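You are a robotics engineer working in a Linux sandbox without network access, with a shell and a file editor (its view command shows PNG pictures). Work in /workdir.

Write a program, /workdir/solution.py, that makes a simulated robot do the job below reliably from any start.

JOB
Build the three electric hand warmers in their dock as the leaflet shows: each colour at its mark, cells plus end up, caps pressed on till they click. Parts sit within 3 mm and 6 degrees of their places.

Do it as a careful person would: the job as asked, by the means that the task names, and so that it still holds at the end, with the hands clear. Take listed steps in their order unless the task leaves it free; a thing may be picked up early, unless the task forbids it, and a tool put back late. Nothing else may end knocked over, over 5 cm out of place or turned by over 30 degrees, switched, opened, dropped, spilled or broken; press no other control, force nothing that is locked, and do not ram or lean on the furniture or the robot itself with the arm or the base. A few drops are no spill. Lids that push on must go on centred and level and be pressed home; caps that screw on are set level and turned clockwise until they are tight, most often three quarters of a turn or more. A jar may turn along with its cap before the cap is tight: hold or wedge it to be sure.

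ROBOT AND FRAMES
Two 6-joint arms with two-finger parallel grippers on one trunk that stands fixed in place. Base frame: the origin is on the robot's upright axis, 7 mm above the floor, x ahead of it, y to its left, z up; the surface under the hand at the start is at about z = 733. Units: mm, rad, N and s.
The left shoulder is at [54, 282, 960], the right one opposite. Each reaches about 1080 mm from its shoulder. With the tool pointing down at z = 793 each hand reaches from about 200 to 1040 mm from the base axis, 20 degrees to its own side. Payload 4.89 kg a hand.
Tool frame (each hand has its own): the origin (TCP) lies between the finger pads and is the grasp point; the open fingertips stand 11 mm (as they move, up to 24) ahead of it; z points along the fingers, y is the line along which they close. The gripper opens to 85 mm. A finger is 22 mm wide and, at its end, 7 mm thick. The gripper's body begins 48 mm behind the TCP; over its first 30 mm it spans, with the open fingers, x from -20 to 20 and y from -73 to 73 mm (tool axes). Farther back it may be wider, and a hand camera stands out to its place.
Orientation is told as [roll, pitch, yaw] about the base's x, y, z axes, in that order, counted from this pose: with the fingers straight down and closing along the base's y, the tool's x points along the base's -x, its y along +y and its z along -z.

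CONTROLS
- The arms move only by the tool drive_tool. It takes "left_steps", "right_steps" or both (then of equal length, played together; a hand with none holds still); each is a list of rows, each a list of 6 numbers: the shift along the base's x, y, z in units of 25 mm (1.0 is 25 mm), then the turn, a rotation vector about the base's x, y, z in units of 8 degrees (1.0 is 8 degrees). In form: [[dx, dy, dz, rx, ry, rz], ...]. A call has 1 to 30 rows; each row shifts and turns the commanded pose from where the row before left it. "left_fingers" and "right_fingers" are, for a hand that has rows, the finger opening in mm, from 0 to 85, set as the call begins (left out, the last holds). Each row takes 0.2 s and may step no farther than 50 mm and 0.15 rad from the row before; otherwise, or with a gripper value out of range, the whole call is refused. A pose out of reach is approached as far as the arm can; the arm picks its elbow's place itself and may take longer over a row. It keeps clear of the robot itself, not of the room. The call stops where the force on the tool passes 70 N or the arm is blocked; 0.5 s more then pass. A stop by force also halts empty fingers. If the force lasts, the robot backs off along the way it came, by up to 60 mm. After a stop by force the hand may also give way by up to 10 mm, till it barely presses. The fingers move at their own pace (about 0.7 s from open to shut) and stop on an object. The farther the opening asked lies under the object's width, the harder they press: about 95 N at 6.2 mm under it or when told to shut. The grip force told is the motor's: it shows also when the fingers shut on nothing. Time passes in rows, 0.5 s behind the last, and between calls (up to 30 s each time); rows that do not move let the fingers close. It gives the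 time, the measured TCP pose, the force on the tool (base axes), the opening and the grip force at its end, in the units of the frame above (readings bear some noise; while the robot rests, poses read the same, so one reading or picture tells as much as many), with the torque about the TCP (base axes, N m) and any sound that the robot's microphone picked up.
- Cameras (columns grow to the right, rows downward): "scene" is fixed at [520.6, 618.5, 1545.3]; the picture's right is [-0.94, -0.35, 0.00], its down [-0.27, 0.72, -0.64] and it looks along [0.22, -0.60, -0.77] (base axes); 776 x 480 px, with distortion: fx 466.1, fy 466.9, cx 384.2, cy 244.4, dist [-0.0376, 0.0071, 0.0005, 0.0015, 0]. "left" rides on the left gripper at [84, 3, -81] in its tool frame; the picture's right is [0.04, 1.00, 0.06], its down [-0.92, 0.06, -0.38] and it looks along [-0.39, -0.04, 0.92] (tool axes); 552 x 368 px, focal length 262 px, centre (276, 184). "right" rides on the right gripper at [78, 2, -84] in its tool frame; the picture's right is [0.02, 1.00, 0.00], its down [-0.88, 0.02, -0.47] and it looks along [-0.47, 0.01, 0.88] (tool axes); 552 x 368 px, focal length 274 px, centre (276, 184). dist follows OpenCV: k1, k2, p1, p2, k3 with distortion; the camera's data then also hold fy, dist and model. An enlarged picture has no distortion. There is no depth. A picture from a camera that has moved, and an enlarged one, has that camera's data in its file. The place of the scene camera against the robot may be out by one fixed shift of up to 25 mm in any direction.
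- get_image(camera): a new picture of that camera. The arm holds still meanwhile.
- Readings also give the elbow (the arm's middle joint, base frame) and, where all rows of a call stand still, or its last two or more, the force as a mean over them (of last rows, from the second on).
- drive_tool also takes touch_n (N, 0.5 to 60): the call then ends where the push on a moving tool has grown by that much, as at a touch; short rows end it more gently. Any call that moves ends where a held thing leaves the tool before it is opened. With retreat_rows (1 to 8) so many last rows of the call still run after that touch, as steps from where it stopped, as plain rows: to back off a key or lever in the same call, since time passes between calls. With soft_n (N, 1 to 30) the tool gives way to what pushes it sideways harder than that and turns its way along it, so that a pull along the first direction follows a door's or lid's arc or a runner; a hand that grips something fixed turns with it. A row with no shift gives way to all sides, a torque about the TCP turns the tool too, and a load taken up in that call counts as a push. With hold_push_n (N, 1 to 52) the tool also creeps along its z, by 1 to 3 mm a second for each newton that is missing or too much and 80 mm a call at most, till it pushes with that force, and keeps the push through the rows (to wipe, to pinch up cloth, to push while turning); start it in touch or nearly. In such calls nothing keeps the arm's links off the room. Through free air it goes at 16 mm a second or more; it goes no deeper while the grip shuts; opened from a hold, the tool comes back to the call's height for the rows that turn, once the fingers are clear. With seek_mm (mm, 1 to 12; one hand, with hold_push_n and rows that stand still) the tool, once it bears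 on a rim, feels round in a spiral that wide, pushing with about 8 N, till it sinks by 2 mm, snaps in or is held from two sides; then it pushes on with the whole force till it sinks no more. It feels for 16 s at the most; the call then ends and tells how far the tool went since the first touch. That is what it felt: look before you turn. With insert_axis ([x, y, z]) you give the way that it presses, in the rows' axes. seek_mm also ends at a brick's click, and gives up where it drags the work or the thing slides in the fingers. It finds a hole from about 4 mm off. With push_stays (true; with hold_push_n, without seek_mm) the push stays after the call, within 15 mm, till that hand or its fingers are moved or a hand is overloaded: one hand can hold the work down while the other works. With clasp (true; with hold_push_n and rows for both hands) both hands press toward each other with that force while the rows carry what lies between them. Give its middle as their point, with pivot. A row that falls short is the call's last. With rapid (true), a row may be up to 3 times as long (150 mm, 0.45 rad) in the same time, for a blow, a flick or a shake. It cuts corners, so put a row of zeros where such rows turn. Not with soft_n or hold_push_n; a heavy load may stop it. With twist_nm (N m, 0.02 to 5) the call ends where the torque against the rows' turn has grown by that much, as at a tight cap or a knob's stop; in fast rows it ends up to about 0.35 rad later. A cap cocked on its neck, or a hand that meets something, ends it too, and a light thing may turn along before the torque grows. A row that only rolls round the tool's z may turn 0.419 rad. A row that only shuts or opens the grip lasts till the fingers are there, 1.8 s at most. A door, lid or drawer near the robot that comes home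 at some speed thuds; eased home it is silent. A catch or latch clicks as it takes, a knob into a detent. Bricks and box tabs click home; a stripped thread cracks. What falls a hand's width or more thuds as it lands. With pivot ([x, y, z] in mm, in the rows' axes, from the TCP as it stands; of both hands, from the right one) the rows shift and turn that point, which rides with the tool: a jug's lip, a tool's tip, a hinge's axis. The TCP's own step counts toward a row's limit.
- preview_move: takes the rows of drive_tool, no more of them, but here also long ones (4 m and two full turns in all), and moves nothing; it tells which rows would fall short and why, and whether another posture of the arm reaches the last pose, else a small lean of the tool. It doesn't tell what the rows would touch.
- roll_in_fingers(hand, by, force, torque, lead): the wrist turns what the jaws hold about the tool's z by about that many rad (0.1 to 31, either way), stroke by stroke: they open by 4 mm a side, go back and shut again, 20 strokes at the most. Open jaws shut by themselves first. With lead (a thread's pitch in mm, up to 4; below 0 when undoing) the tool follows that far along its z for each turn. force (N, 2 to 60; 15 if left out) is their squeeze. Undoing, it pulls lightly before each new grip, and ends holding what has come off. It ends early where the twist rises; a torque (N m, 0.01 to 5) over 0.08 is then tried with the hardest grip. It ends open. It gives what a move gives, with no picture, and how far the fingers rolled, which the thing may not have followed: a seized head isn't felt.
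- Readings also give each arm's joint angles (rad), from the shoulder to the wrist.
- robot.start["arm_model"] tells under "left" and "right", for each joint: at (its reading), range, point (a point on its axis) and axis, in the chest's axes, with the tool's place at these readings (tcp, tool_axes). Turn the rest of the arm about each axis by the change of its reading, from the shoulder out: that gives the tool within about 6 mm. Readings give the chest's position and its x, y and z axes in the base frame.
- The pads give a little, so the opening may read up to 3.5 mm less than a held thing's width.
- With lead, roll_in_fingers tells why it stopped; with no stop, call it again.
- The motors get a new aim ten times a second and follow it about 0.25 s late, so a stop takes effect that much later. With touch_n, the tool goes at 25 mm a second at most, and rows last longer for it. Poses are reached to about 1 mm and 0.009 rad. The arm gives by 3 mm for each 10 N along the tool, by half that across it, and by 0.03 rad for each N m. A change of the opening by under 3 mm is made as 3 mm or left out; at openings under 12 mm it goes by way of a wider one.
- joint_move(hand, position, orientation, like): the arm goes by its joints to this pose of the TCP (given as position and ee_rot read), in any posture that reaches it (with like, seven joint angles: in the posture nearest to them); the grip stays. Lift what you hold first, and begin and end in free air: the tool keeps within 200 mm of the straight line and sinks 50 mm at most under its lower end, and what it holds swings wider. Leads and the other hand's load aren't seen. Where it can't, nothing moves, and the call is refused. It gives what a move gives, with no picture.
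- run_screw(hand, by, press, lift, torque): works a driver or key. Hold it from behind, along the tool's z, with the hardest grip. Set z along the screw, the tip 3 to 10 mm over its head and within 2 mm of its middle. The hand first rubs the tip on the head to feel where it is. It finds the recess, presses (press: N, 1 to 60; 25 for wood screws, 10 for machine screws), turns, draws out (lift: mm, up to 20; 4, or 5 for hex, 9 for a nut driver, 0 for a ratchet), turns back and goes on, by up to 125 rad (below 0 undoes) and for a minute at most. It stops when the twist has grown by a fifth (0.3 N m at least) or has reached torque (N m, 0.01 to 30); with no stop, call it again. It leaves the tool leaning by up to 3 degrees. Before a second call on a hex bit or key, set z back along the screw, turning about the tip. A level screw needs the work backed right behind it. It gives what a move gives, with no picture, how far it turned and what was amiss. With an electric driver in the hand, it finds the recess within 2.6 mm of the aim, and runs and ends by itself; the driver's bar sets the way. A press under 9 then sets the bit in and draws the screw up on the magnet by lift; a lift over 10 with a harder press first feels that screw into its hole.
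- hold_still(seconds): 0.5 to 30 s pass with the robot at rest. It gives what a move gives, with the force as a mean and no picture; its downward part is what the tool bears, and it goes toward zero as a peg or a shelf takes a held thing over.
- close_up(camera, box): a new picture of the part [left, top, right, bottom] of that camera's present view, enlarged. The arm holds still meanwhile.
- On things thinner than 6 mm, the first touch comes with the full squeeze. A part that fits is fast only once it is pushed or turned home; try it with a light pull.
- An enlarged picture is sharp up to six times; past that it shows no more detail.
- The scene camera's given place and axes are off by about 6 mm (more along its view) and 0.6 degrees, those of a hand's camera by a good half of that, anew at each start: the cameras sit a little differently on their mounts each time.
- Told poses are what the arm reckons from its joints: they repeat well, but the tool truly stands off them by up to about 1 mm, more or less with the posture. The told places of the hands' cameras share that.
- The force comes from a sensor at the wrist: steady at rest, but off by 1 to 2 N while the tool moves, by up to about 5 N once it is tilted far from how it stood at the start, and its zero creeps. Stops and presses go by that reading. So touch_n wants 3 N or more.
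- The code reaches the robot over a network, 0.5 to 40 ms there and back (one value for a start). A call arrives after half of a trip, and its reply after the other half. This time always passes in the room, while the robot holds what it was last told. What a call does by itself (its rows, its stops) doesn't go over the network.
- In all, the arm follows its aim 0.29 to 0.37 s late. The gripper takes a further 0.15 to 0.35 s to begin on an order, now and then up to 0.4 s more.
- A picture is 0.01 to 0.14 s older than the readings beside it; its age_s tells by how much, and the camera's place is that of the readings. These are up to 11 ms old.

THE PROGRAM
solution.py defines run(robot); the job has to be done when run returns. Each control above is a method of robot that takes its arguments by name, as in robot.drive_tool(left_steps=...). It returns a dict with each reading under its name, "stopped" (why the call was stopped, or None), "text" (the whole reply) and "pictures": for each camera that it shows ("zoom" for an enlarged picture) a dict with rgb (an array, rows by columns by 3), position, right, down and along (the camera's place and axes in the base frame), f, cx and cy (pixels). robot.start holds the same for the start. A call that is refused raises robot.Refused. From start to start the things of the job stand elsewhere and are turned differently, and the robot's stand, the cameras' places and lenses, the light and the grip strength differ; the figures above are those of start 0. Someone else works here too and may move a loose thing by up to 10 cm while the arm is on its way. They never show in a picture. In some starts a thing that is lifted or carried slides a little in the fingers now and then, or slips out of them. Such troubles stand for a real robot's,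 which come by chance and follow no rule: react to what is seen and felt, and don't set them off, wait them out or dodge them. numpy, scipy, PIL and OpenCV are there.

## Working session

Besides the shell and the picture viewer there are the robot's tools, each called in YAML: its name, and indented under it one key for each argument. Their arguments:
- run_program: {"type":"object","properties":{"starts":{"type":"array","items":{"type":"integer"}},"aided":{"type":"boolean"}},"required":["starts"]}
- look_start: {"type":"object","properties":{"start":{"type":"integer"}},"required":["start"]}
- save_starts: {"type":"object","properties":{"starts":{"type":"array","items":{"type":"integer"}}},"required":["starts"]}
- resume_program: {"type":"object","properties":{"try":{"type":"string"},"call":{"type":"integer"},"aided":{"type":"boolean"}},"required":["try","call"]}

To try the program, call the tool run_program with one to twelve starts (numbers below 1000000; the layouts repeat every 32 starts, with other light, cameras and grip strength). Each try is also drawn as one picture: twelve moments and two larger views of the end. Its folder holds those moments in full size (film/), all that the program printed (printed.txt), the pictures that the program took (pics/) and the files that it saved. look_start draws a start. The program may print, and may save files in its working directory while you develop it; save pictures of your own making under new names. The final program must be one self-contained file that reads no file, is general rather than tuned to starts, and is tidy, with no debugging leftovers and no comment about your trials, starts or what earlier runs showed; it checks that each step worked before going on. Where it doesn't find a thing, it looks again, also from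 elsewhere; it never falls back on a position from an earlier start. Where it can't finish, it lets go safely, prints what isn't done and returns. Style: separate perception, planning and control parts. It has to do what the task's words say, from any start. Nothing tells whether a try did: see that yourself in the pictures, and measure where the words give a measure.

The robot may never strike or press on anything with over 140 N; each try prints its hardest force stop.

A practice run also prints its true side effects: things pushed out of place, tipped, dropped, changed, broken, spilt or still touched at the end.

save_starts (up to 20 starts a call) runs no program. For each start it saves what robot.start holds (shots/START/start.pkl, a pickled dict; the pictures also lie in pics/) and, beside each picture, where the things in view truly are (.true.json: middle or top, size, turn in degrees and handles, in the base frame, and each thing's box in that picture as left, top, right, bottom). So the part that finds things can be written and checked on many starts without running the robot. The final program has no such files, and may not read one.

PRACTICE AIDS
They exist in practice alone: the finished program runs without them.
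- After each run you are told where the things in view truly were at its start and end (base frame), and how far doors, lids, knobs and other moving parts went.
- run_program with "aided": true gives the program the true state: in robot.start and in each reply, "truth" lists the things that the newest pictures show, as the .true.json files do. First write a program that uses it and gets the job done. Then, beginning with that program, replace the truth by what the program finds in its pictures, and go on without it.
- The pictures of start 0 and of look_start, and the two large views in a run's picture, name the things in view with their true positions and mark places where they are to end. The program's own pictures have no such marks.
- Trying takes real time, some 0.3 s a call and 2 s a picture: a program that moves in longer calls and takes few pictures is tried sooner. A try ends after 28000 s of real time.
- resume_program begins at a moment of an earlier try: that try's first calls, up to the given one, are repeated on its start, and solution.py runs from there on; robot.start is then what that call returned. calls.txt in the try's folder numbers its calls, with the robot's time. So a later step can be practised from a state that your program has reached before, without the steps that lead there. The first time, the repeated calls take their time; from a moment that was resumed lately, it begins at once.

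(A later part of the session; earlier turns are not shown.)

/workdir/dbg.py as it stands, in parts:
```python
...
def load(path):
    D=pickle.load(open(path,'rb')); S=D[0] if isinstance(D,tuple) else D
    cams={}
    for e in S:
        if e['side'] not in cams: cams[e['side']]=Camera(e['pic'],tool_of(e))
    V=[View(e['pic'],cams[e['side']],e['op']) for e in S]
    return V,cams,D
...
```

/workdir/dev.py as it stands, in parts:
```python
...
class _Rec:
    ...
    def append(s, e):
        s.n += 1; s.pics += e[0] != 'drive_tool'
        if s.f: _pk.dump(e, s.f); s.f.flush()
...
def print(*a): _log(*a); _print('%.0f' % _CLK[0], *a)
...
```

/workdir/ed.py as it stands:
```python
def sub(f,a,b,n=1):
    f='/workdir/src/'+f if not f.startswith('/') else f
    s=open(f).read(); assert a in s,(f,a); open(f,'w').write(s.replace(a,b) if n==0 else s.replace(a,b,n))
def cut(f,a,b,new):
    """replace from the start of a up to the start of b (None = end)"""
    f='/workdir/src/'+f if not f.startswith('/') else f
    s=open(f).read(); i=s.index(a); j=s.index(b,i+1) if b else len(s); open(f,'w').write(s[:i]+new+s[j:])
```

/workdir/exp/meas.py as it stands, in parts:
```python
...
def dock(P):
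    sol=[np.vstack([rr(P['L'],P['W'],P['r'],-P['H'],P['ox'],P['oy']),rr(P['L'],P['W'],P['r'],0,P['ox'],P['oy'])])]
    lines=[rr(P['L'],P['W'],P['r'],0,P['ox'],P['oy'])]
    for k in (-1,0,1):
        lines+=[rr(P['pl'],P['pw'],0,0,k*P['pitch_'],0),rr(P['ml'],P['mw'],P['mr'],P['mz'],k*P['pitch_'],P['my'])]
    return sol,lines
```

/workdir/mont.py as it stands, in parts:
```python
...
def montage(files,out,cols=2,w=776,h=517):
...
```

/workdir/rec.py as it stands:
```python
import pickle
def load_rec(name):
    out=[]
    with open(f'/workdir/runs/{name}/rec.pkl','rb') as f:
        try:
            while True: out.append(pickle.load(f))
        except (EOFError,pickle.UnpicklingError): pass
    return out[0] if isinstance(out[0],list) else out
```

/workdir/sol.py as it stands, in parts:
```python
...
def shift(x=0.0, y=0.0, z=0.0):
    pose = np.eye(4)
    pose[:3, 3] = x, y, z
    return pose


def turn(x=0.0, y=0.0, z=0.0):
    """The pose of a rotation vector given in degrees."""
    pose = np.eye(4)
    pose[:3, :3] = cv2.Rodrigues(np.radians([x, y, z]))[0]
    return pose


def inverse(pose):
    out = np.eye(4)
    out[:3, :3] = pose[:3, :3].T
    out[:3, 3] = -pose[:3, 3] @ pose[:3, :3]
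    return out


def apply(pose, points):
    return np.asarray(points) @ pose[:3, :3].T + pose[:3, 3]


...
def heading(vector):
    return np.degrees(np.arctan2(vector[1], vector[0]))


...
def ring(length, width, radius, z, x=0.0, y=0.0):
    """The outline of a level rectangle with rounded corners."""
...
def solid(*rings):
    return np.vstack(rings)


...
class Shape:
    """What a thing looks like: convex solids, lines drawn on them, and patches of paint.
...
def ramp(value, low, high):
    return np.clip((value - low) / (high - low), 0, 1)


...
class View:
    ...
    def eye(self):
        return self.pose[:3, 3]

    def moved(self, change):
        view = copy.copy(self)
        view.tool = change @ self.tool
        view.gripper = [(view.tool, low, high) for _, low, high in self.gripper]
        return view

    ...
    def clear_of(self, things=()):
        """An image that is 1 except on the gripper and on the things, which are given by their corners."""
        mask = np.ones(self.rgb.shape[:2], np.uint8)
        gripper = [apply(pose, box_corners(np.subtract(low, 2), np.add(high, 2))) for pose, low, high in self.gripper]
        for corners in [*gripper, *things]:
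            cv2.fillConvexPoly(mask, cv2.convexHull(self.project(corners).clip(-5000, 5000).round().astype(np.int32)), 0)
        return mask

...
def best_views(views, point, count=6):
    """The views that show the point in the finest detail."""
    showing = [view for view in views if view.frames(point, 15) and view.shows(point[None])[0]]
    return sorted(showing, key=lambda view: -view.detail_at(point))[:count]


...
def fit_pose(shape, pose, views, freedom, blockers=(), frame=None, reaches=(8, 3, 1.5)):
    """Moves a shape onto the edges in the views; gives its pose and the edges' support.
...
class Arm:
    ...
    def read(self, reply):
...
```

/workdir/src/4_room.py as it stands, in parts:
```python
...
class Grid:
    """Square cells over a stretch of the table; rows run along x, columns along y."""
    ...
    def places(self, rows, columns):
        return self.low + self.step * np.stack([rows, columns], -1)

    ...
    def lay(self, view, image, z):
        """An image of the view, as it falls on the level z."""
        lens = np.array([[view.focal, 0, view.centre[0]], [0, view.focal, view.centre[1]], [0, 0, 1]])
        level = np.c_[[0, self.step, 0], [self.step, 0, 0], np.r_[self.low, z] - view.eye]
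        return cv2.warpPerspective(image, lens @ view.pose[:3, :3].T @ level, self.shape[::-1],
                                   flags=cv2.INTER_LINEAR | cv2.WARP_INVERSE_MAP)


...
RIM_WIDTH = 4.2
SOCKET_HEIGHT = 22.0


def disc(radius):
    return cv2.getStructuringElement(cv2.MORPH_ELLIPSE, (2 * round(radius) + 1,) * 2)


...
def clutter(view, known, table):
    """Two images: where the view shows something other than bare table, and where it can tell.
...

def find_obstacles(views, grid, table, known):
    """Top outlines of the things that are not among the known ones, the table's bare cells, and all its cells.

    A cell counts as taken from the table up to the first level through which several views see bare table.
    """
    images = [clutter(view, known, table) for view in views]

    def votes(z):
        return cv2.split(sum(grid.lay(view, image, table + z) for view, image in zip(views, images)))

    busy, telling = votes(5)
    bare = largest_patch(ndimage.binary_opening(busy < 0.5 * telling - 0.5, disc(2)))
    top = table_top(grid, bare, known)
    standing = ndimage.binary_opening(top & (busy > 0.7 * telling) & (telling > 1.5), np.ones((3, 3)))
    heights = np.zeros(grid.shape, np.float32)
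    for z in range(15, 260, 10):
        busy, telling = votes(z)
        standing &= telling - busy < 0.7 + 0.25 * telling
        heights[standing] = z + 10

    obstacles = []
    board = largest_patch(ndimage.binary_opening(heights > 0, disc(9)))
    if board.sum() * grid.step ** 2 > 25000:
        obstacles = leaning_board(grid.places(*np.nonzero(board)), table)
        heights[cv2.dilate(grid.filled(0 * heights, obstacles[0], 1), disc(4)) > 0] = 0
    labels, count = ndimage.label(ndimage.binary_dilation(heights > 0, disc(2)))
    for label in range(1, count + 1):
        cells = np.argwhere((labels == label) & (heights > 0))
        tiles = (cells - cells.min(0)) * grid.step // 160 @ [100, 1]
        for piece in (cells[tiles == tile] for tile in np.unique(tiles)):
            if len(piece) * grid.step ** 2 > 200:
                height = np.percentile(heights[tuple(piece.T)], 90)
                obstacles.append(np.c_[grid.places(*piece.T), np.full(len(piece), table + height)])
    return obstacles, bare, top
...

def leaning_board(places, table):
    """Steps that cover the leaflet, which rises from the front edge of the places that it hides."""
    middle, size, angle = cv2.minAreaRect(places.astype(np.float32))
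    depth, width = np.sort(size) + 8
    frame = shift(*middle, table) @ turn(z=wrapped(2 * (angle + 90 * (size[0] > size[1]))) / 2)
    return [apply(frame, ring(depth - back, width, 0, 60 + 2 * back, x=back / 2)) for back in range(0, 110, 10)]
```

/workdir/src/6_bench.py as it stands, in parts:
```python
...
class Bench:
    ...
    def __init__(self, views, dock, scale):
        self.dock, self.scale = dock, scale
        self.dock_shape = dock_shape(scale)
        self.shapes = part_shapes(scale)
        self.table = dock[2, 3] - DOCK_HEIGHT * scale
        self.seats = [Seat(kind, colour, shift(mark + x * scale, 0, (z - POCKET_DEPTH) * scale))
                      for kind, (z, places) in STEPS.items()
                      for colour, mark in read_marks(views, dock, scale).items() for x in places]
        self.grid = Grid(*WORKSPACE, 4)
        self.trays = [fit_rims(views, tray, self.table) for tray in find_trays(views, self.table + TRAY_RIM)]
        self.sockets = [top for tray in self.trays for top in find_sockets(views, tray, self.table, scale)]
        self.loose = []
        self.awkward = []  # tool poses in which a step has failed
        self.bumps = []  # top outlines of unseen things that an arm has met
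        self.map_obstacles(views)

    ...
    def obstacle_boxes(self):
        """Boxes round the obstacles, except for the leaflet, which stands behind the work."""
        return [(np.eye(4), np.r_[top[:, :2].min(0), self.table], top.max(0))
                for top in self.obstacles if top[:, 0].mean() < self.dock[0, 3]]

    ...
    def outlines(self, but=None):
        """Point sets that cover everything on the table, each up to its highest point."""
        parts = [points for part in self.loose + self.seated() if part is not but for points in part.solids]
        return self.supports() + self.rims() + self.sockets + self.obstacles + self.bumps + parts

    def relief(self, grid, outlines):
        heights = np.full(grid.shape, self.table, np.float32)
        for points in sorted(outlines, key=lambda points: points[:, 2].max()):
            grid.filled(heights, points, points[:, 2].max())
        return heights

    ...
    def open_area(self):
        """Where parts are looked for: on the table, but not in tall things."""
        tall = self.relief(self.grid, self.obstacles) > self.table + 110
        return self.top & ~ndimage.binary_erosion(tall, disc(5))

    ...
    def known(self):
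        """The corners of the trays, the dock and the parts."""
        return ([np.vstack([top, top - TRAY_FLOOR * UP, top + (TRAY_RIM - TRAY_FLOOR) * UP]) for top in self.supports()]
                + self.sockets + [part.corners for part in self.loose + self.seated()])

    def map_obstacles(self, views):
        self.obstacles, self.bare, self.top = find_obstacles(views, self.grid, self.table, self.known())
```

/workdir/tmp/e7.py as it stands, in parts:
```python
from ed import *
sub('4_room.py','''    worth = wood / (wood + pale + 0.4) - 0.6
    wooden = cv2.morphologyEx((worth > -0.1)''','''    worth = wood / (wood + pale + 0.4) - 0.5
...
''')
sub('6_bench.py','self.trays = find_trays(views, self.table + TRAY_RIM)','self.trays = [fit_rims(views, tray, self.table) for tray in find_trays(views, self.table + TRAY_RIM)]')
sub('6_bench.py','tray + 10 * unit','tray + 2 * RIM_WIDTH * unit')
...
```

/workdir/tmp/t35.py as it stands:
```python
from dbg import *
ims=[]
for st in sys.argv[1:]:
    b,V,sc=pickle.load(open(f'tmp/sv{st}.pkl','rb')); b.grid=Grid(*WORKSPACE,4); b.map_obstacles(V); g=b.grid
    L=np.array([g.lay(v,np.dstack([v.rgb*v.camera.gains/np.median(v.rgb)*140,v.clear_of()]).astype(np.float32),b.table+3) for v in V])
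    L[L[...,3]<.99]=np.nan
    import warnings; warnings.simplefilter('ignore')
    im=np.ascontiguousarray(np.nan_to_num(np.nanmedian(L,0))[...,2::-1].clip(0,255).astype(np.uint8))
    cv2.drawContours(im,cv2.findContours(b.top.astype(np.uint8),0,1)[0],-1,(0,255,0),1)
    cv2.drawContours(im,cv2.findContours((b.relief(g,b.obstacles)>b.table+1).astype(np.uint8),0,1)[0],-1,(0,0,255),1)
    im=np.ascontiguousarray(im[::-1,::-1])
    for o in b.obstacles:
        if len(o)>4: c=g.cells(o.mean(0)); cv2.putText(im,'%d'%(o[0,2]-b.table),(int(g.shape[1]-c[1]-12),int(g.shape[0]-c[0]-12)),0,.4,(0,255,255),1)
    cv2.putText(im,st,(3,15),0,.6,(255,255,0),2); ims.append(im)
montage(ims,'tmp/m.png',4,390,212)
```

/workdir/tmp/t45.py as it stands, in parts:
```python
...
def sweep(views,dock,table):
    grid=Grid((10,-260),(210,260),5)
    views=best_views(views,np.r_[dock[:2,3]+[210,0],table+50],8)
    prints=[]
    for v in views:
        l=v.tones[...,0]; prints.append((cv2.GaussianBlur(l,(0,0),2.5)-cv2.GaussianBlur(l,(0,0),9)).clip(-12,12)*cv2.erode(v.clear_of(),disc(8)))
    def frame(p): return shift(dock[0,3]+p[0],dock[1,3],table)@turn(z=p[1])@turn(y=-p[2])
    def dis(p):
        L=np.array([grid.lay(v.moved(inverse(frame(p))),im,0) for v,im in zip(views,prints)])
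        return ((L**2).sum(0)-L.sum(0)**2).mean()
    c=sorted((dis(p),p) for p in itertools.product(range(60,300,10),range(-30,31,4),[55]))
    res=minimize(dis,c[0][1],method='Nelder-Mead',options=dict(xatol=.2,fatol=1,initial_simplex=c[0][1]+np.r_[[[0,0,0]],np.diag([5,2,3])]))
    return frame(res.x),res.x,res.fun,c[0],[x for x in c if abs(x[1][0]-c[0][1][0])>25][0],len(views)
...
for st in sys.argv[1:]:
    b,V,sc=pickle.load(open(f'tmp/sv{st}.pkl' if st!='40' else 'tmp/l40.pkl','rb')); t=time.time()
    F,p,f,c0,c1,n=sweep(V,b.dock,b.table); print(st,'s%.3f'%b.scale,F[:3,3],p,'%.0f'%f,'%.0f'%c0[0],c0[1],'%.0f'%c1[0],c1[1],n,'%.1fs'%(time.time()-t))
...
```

View /workdir/tmp/m.png

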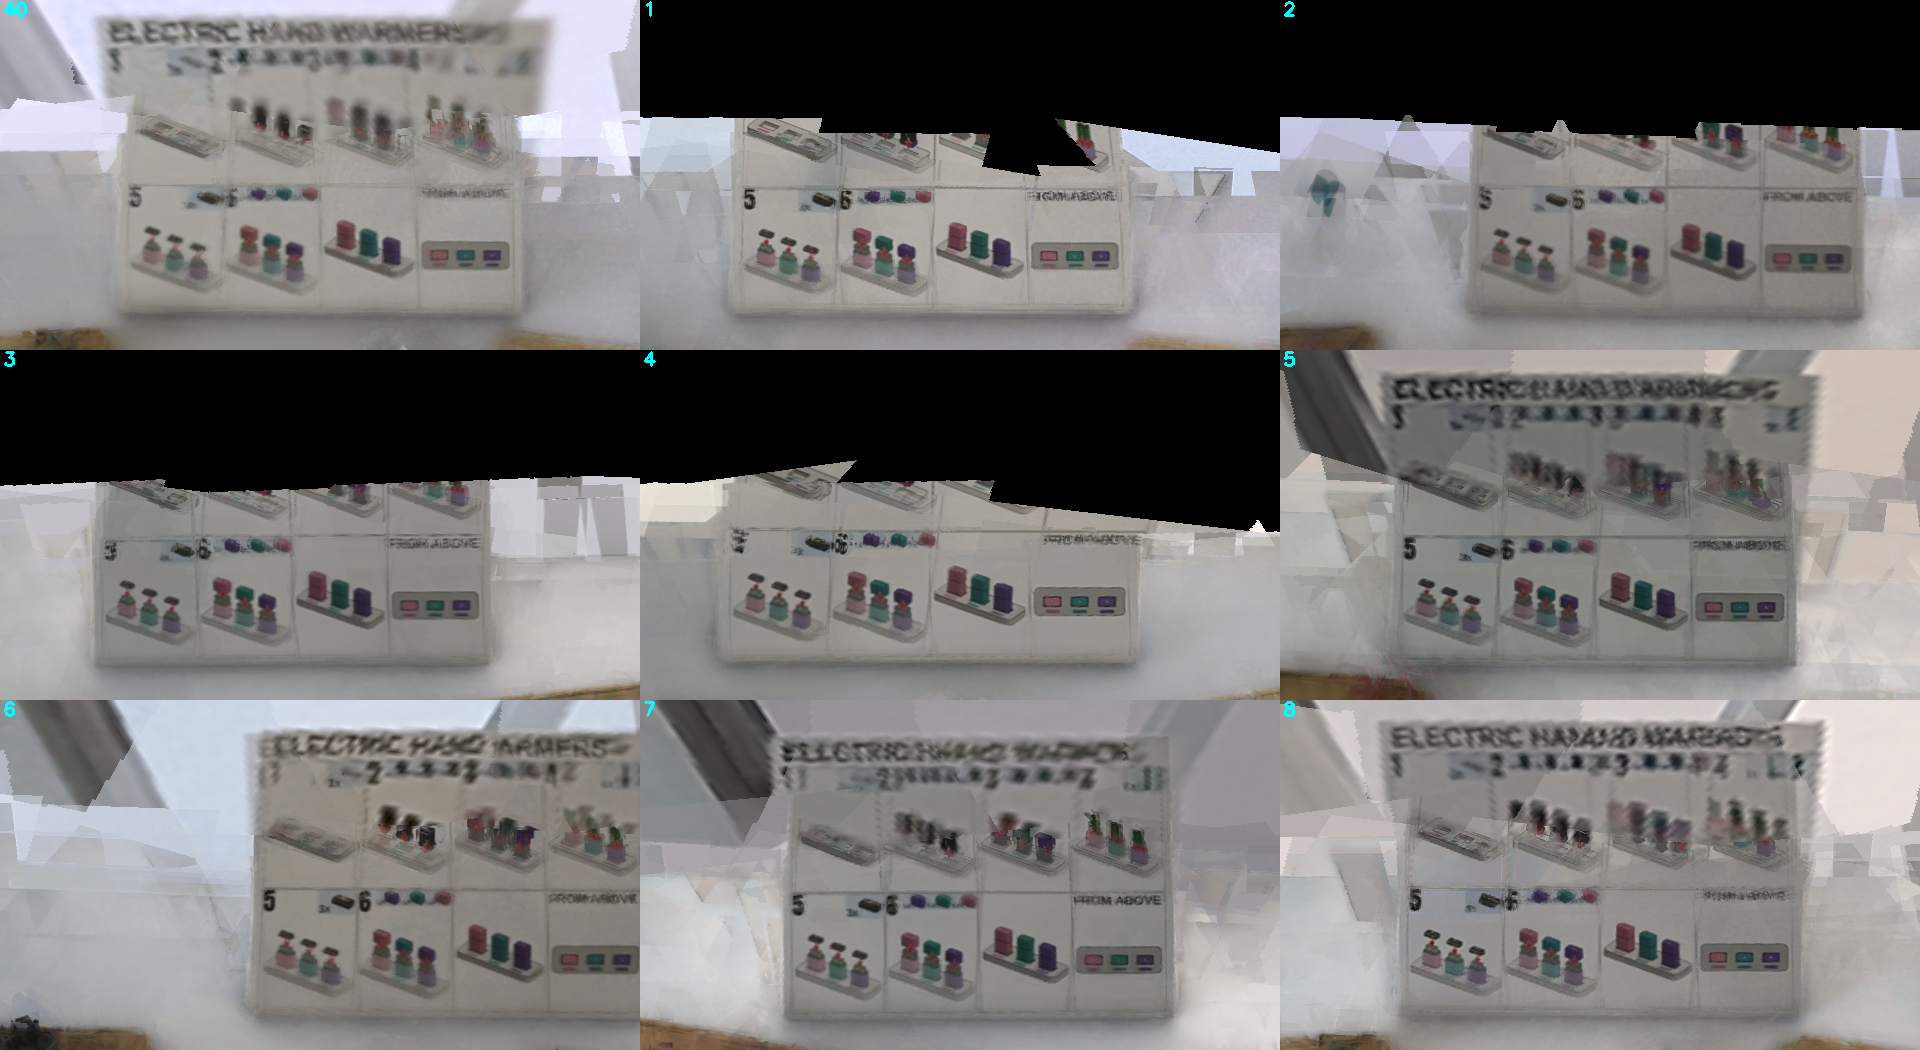

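```bash
cd /workdir && sed -i 's/range(-30,31,4),\[55\]/range(-30,31,4),[55,60,65,70]/; s/grid=Grid((10,-260),(210,260),5)/grid=Grid((10,-320),(210,320),4)/; s/(0,0),2.5)-cv2.GaussianBlur(l,(0,0),9))/(0,0),1.5)-cv2.GaussianBlur(l,(0,0),5))/; s/range(60,300,10)/range(60,300,6)/' tmp/t45.py && ./py tmp/t45.py 40 12 13 14 15 5 6 7 8
```

```text
40 s0.983 [982.09  30.81 739.57] [142.42   4.07  58.  ] -828 -755 (138, 6, 55) -357 (168, 2, 70) 8 2.5s
12 s1.026 [983.24  38.86 729.38] [145.3    2.54  55.94] -647 -626 (144, 2, 55) -293 (174, 6, 70) 8 2.5s
13 s0.975 [974.14 138.91 742.49] [140.56  11.99  54.7 ] -640 -555 (144, 10, 55) -213 (114, 22, 55) 8 2.5s
14 s0.974 [1026.31  -43.56  732.17] [158.8   -7.11  55.06] -483 -429 (156, -6, 55) -213 (186, -10, 70) 8 2.5s
15 s0.942 [1005.62 -181.25  734.36] [118.27 -12.53  56.44] -598 -541 (114, -14, 55) -250 (144, -14, 70) 8 2.6s
5 s0.951 [988.33  -4.94 742.64] [140.81   7.64  58.33] -697 -623 (144, 6, 60) -290 (108, 18, 55) 8 2.6s
6 s0.924 [991.09 -73.9  731.83] [149.13  -1.29  60.05] -658 -640 (150, -2, 60) -277 (120, 6, 55) 8 2.5s
7 s0.923 [987.82 -83.07 748.28] [153.81  -3.97  59.92] -679 -556 (156, -6, 60) -241 (126, 2, 55) 8 2.3s
8 s0.983 [979.98  30.62 739.57] [141.67   4.19  57.11] -659 -591 (138, 2, 55) -258 (168, -2, 70) 8 2.3s
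```

View /workdir/tmp/m.png

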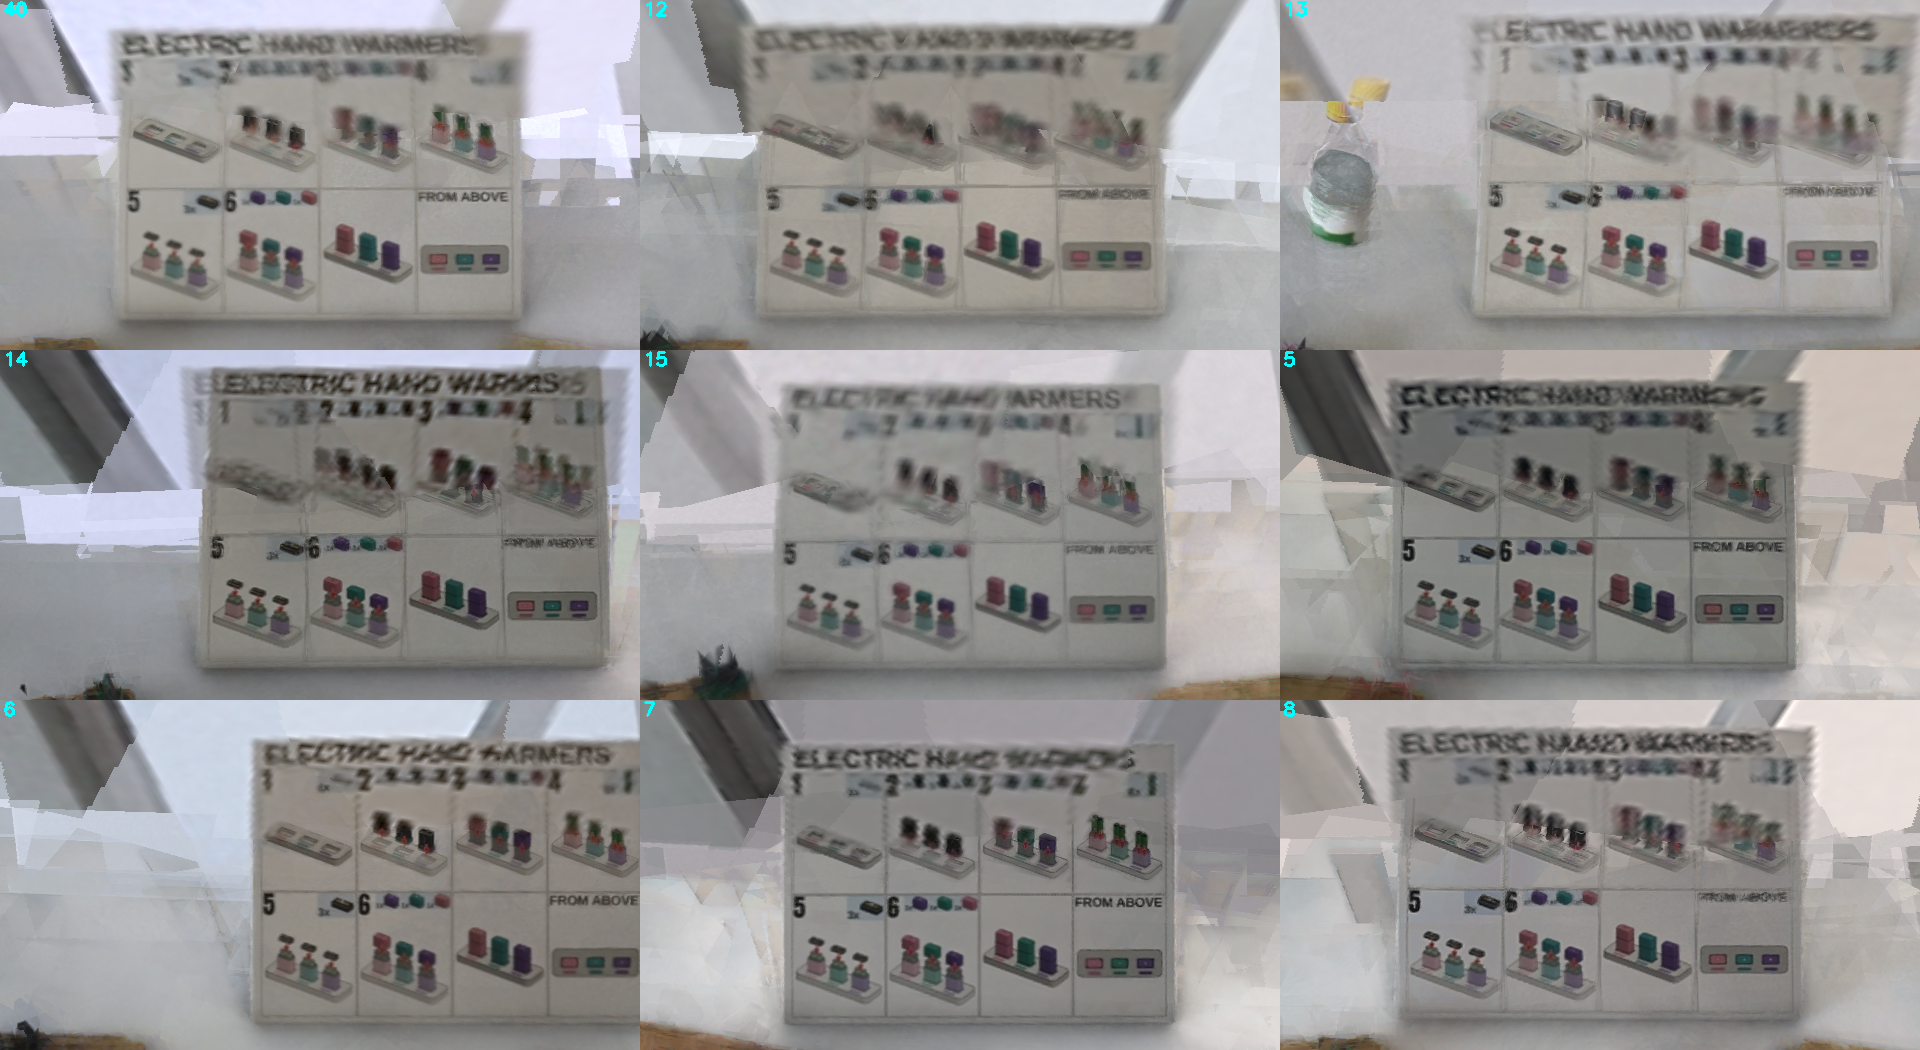

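```bash
cd /workdir && cat ed.py && cat > tmp/e1.py <<'E'
from ed import *
cut('4_room.py','''    obstacles = []
    board =''','''    labels, count = ndimage.label(ndimage.binary_dil''','''    obstacles = []
''')
s=open('src/4_room.py').read()
i=s.index('def leaning_board')
s=s[:i]+'''def find_leaflet(views, dock, table, scale):
    """Steps that cover the leaflet, which leans back behind the dock in the plane where the views agree on its print."""
    grid, width = Grid((10, -400), (170, 400), 4), LEAFLET_WIDTH * scale
    views = best_views(views, np.r_[dock[:2, 3] + [210, 0], table + 50], 8)
    prints = [(cv2.GaussianBlur(view.tones, (0, 0), 1.5) - cv2.GaussianBlur(view.tones, (0, 0), 5))[..., 0].clip(-12, 12)
              * cv2.erode(view.clear_of(), disc(8)) for view in views]

    def agreement(foot):
        flatten = inverse(foot @ turn(y=-LEAFLET_SLOPE))
        laid = np.array([grid.lay(view.moved(flatten), image, 0) for view, image in zip(views, prints)])
        return (laid.sum(0) ** 2 - (laid ** 2).sum(0)).mean(0)

    feet = [shift(dock[0, 3] + x, dock[1, 3], table) @ turn(z=yaw) for x in range(60, 300, 4) for yaw in range(-30, 31)]
    profiles = np.array([agreement(foot) for foot in feet])
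    best = profiles.mean(1).argmax()
    print('contrast %.1f'%(profiles[best].mean()/profiles.mean(1).std()),end=' ')
    if profiles[best].mean() < 5 * profiles.mean(1).std():
        return []
    printed = ndimage.gaussian_filter1d(ramp(profiles[best], 0, profiles[best].mean()), 3)
    y = grid.places(0, ndimage.uniform_filter1d(printed, round(width / grid.step), mode="constant").argmax())[1]
    rise = np.tan(np.radians(LEAFLET_SLOPE))
    return [apply(feet[best], ring(LEAFLET_DEPTH - back, width + 20, 0, rise * (back + 10), (LEAFLET_DEPTH + back) / 2, y))
            for back in range(-4, 145, 6)]
'''
open('src/4_room.py','w').write(s)
sub('4_room.py','SOCKET_HEIGHT = 22.0\n','SOCKET_HEIGHT = 22.0\nLEAFLET_WIDTH, LEAFLET_DEPTH, LEAFLET_SLOPE = 415.0, 170.0, 60.0\n')
sub('6_bench.py','''        self.loose = []
''','''        self.leaflet = find_leaflet(views, dock, self.table, scale)
        self.loose = []
''')
sub('6_bench.py','self.sockets + self.obstacles + self.bumps','self.sockets + self.leaflet + self.obstacles + self.bumps')
sub('6_bench.py','''        """Boxes round the obstacles, except for the leaflet, which stands behind the work."""
        return [(np.eye(4), np.r_[top[:, :2].min(0), self.table], top.max(0))
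                for top in self.obstacles if top[:, 0].mean() < self.dock[0, 3]]''','''        return [(np.eye(4), np.r_[top[:, :2].min(0), self.table], top.max(0)) for top in self.obstacles]''')
sub('6_bench.py','tall = self.relief(self.grid, self.obstacles) > self.table + 110\n        return self.top & ~ndimage.binary_erosion(tall, disc(5))',
 'tall = ndimage.binary_erosion(self.relief(self.grid, self.obstacles) > self.table + 110, disc(5))\n        return self.top & ~tall & (self.relief(self.grid, self.leaflet) < self.table + 40)')
sub('6_bench.py','find_obstacles(views, self.grid, self.table, self.known())','find_obstacles(views, self.grid, self.table, self.known(), self.leaflet)')
sub('4_room.py','def find_obstacles(views, grid, table, known):','def find_obstacles(views, grid, table, known, leaflet):')
sub('4_room.py','images = [clutter(view, known, table) for view in views]','images = [clutter(view, known + [solid(*leaflet)] if leaflet else known, table) for view in views]')
E
./py tmp/e1.py; git diff --stat 2>/dev/null; sed -n '/^def find_obstacles/,/^def largest/p' src/4_room.py
sed -i 's/b.grid=Grid(\*WORKSPACE,4); b.map/b.grid=Grid(*WORKSPACE,4); t=time.time(); b.leaflet=find_leaflet(V,b.dock,b.table,b.scale); print(st,"%.1fs"%(time.time()-t)); b.map/; s/^    im=np.ascontiguousarray(im\[::-1,::-1\])/    cv2.drawContours(im,cv2.findContours((b.relief(g,b.leaflet)>b.table+1).astype(np.uint8),0,1)[0],-1,(255,0,0),1)\n&/' tmp/t35.py; cp tmp/l40.pkl tmp/sv40.pkl; ./py tmp/t35.py 1 2 3 4 5 6 7 8 9 10 12 13 14 15 16 17 18 19 40 | tr '\n' ';'
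```

```text
def sub(f,a,b,n=1):
    f='/workdir/src/'+f if not f.startswith('/') else f
    s=open(f).read(); assert a in s,(f,a); open(f,'w').write(s.replace(a,b) if n==0 else s.replace(a,b,n))
def cut(f,a,b,new):
    """replace from the start of a up to the start of b (None = end)"""
    f='/workdir/src/'+f if not f.startswith('/') else f
    s=open(f).read(); i=s.index(a); j=s.index(b,i+1) if b else len(s); open(f,'w').write(s[:i]+new+s[j:])
def find_obstacles(views, grid, table, known, leaflet):
    """Top outlines of the things that are not among the known ones, the table's bare cells, and all its cells.

    A cell counts as taken from the table up to the first level through which several views see bare table.
    """
    images = [clutter(view, known + [solid(*leaflet)] if leaflet else known, table) for view in views]

    def votes(z):
        return cv2.split(sum(grid.lay(view, image, table + z) for view, image in zip(views, images)))

    busy, telling = votes(5)
    bare = largest_patch(ndimage.binary_opening(busy < 0.5 * telling - 0.5, disc(2)))
    top = table_top(grid, bare, known)
    standing = ndimage.binary_opening(top & (busy > 0.7 * telling) & (telling > 1.5), np.ones((3, 3)))
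    heights = np.zeros(grid.shape, np.float32)
    for z in range(15, 260, 10):
        busy, telling = votes(z)
        standing &= telling - busy < 0.7 + 0.25 * telling
        heights[standing] = z + 10

    obstacles = []
    labels, count = ndimage.label(ndimage.binary_dilation(heights > 0, disc(2)))
    for label in range(1, count + 1):
        cells = np.argwhere((labels == label) & (heights > 0))
        tiles = (cells - cells.min(0)) * grid.step // 160 @ [100, 1]
        for piece in (cells[tiles == tile] for tile in np.unique(tiles)):
            if len(piece) * grid.step ** 2 > 200:
                height = np.percentile(heights[tuple(piece.T)], 90)
                obstacles.append(np.c_[grid.places(*piece.T), np.full(len(piece), table + height)])
    return obstacles, bare, top


def largest_patch(cells):
contrast 9.3 1 3.1s;contrast 6.2 2 3.1s;contrast 6.7 3 2.9s;contrast 5.9 4 2.8s;contrast 7.3 5 3.1s;contrast 8.1 6 2.9s;contrast 7.9 7 3.1s;contrast 7.5 8 3.0s;contrast 7.9 9 2.9s;contrast 8.0 10 2.7s;contrast 6.9 12 2.7s;contrast 7.9 13 2.8s;contrast 7.7 14 2.8s;contrast 7.4 15 2.7s;contrast 8.6 16 2.9s;contrast 7.4 17 3.0s;contrast 7.8 18 2.9s;contrast 7.6 19 2.8s;contrast 7.1 40 2.8s;
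```

View /workdir/tmp/m.png

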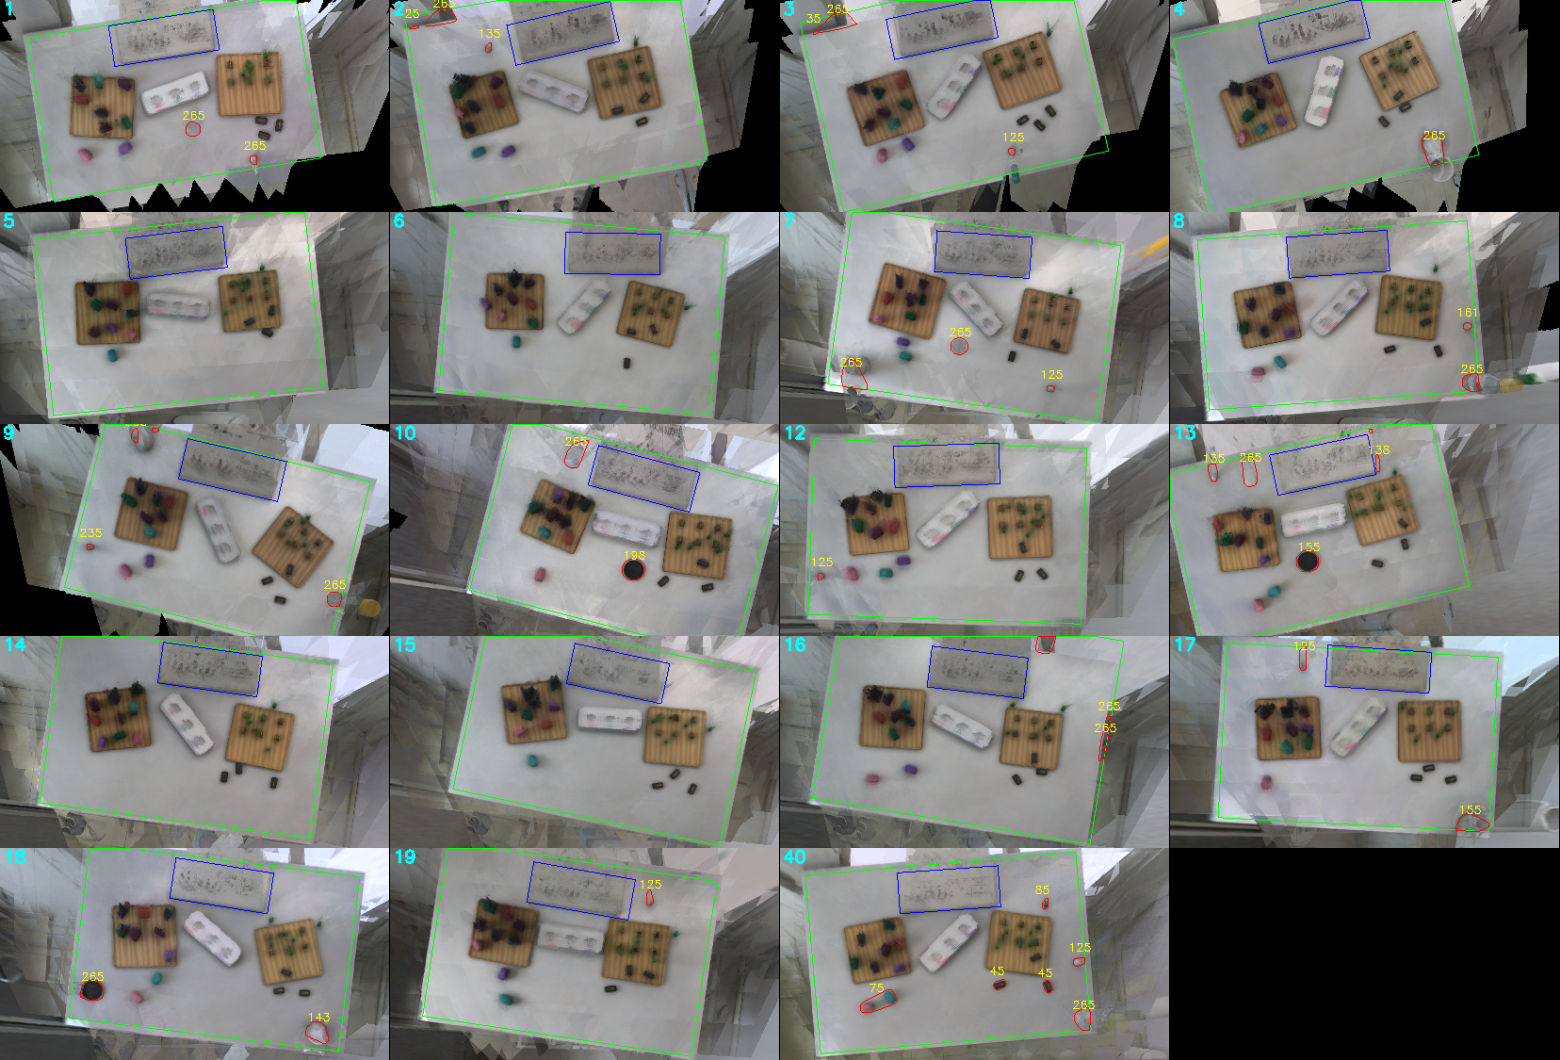

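```bash
cd /workdir && cat > tmp/e2.py <<'E'
from ed import *
cut('4_room.py','def find_leaflet',None,'''def leaflet_foot(views, dock, table, width):
    """The pose of the leaflet's lower edge, or None: it leans back behind the dock, where the views agree on its print."""
    grid = Grid((10, -400), (170, 400), 4)
    prints = [(cv2.GaussianBlur(view.tones, (0, 0), 1.5) - cv2.GaussianBlur(view.tones, (0, 0), 5))[..., 0].clip(-12, 12)
              * cv2.erode(view.clear_of(), disc(8)) for view in views]

    def agreement(foot):
        flatten = inverse(foot @ turn(y=-LEAFLET_SLOPE))
        laid = np.array([grid.lay(view.moved(flatten), image, 0) for view, image in zip(views, prints)])
        return (laid.sum(0) ** 2 - (laid ** 2).sum(0)).mean(0)

    feet = [shift(dock[0, 3] + x, dock[1, 3], table) @ turn(z=yaw) for x in range(60, 300, 4) for yaw in range(-30, 31)]
    profiles = np.array([agreement(foot) for foot in feet])
    scores = profiles.mean(1)
    if scores.max() < 4 * scores.std():
        return None
    printed = ndimage.gaussian_filter1d(ramp(profiles[scores.argmax()], 0, scores.max()), 3)
    middle = ndimage.uniform_filter1d(printed, round(0.9 * width / grid.step), mode="constant").argmax()
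    return feet[scores.argmax()] @ shift(y=grid.places(0, middle)[1])


def find_leaflet(views, dock, table, scale):
    """The top outlines of steps that cover the leaflet."""
    views, width = best_views(views, np.r_[dock[:2, 3] + [210, 0], table + 50], 8), LEAFLET_WIDTH * scale
    foot = leaflet_foot(views, dock, table, width) if views else None
    if foot is None:
        return []
    slope = turn(y=-LEAFLET_SLOPE) @ shift(0.35 * width)
    sheet, back, *rules = (apply(slope, ring(0.7 * width, share * width, 0, z)) for share, z in ((1, 0), (1, -1), (0.485, 0)))
    foot, _ = fit_pose(Shape([solid(sheet, back)], rules), foot, views, [2, 10, 0, 0, 0, 0.5], frame=foot, reaches=(30, 10, 4))
    rise = np.tan(np.radians(LEAFLET_SLOPE))
    return [apply(foot, ring(LEAFLET_DEPTH - x, width + 16, 0, rise * (x + 10), (LEAFLET_DEPTH + x) / 2))
            for x in range(-4, 145, 6)]
''')
E
./py tmp/e2.py; cat > tmp/t46.py <<'E'
from dbg import *
ims=[]
for st in sys.argv[1:]:
    b,V,sc=pickle.load(open(f'tmp/sv{st}.pkl','rb')); t=time.time()
    o=find_leaflet(V,b.dock,b.table,b.scale)[0]; F=shift(*(o[1,:2]+o[2,:2])/2,b.table)@turn(z=heading(o[0]-o[1]))@shift(4)@turn(y=-60)
    g=Grid((-20,-260),(300,260),1.33)
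    L=np.array([g.lay(v.moved(inverse(F)),np.dstack([v.rgb*v.camera.gains/np.median(v.rgb)*140,v.clear_of()]).astype(np.float32),0) for v in V])
    L[L[...,3]<.99]=np.nan
    import warnings; warnings.simplefilter('ignore')
    im=np.ascontiguousarray(np.nan_to_num(np.nanmedian(L,0))[::-1,::-1,2::-1].clip(0,255).astype(np.uint8))
    w=415*b.scale/2; cv2.rectangle(im,(int((260-w)/1.33),0),(int((260+w)/1.33),int(300/1.33)),(0,0,255),1)
    cv2.putText(im,st,(3,15),0,.6,(255,255,0),2); ims.append(im)
montage(ims,'tmp/m.png',4,391,241)
E
./py tmp/t46.py 1 2 3 4 5 6 9 10 12 13 14 15 16 17 19 40
```

```text
(no output)
```

View /workdir/tmp/m.png

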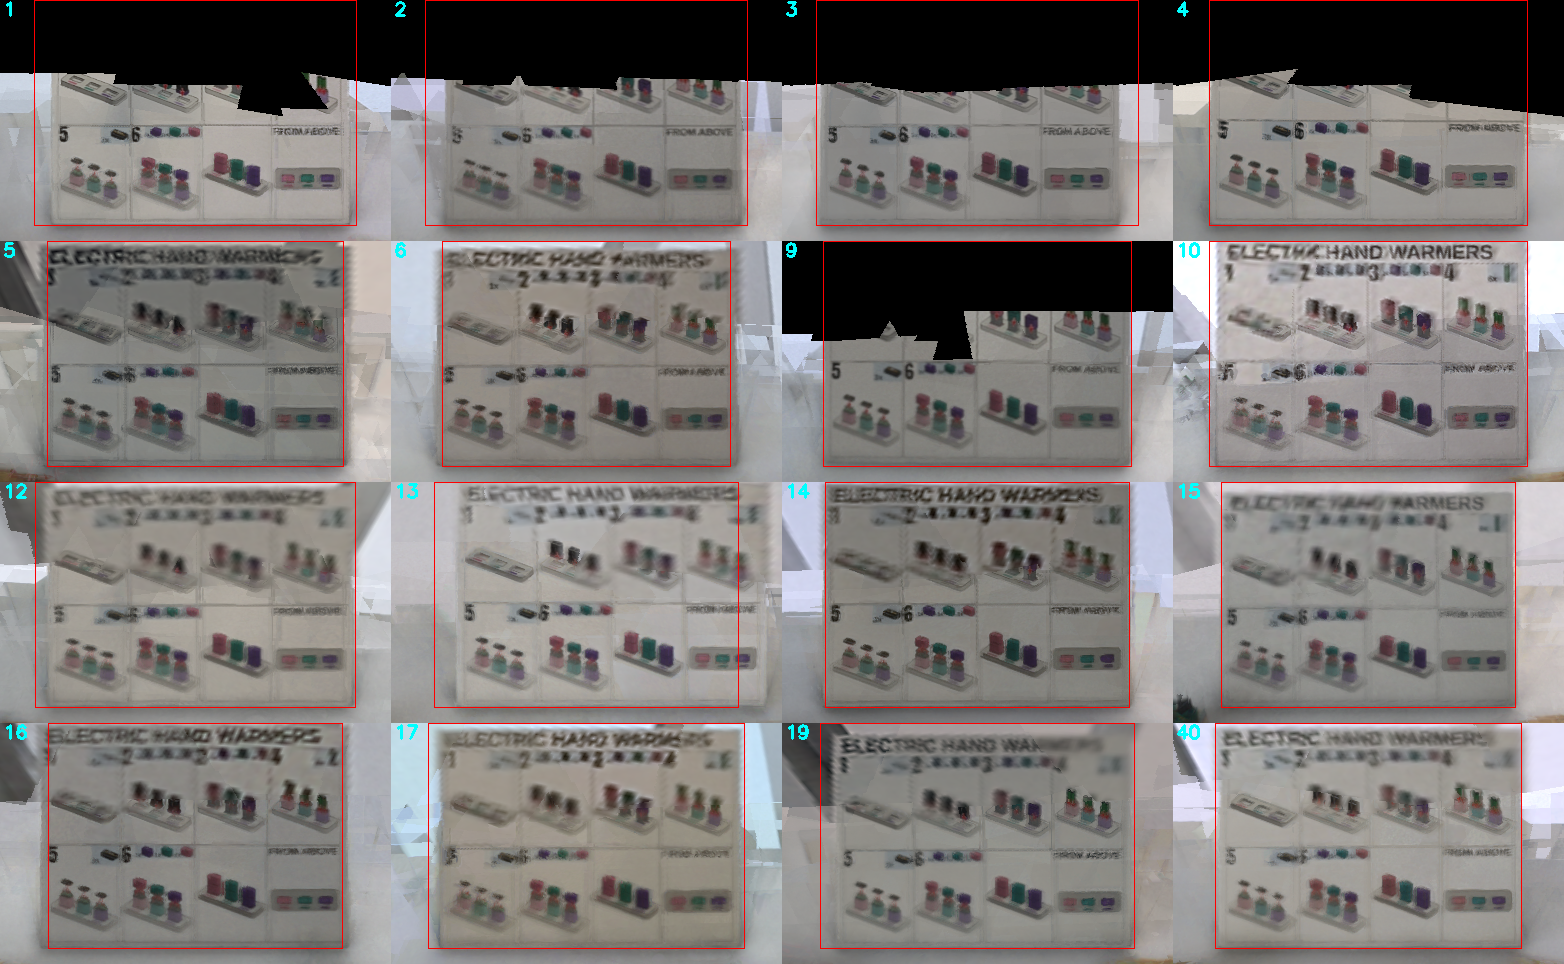

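```bash
cd /workdir && cat > tmp/e3.py <<'E'
from ed import *
cut('4_room.py','def leaflet_foot',None,'''def leaflet_foot(views, dock, table):
    """The pose of the leaflet's lower edge, or None.

    The leaflet leans back behind the dock, in the plane where the views agree on its print.
    """
    grid = Grid((10, -400), (170, 400), 4)
    views = best_views(views, np.r_[dock[:2, 3] + [210, 0], table + 50], 10)
    prints = [(cv2.GaussianBlur(view.tones, (0, 0), 1.5) - cv2.GaussianBlur(view.tones, (0, 0), 5))[..., 0].clip(-12, 12)
              * cv2.erode(view.clear_of(), disc(8)) for view in views]

    def agreement(foot):
        flatten = inverse(foot @ turn(y=-LEAFLET_SLOPE))
        laid = np.reshape([grid.lay(view.moved(flatten), image, 0) for view, image in zip(views, prints)], (-1, *grid.shape))
        return (laid.sum(0) ** 2 - (laid ** 2).sum(0)).mean(0)

    feet = [shift(dock[0, 3] + x, dock[1, 3], table) @ turn(z=yaw) for x in range(60, 300, 4) for yaw in range(-30, 31)]
    profiles = np.array([agreement(foot) for foot in feet])
    scores = profiles.mean(1)
    if scores.max() <= 4 * scores.std():
        return None
    printed = ndimage.gaussian_filter1d(ramp(profiles[scores.argmax()], 0, scores.max()), 3)
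    middle = ndimage.uniform_filter1d(printed, round(0.9 * LEAFLET_WIDTH / grid.step), mode="constant").argmax()
    return feet[scores.argmax()] @ shift(y=grid.places(0, middle)[1])


def find_leaflet(views, dock, table):
    """The top outlines of steps that cover the leaflet, which is placed by its border and its ruled lines."""
    foot = leaflet_foot(views, dock, table)
    if foot is None:
        return []
    views, fits = best_views(views, apply(foot, [30, 0, 50]), 10), []
    for width in LEAFLET_WIDTH * np.linspace(0.94, 1.06, 7):
        slope = turn(y=-LEAFLET_SLOPE) @ shift(0.35 * width)
        sheet, back, *rules = (apply(slope, ring(0.7 * width, share * width, 0, z))
                               for share, z in ((1, 0), (1, -1), (0.485, 0), (0.002, 0)))
        fits.append((width, *fit_pose(Shape([solid(sheet, back)], rules), foot, views, [2, 20, 0, 0, 0, 0.5],
                                      frame=foot, reaches=(50, 15, 5))))
    width, foot, _ = max(fits, key=lambda fit: fit[2])
    rise = np.tan(np.radians(LEAFLET_SLOPE))
    return [apply(foot, ring(LEAFLET_DEPTH - x, width + 20, 0, rise * (x + 10), (LEAFLET_DEPTH + x) / 2))
            for x in range(-4, 155, 6)]
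''')
sub('4_room.py','415.0, 170.0, 60.0','405.0, 170.0, 61.0')
sub('6_bench.py','find_leaflet(views, dock, self.table, scale)','find_leaflet(views, dock, self.table)')
E
./py tmp/e3.py; sed -i 's/b.table,b.scale)/b.table)/; s/w=415\*b.scale\/2/w=np.linalg.norm(o[1]-o[2])\/2-10/; s/turn(y=-60)/turn(y=-61)/' tmp/t46.py tmp/t35.py; ./py tmp/t46.py 1 2 3 4 5 6 7 8 9 10 12 13 14 15 16 17 18 19 40
```

```text
(no output)
```

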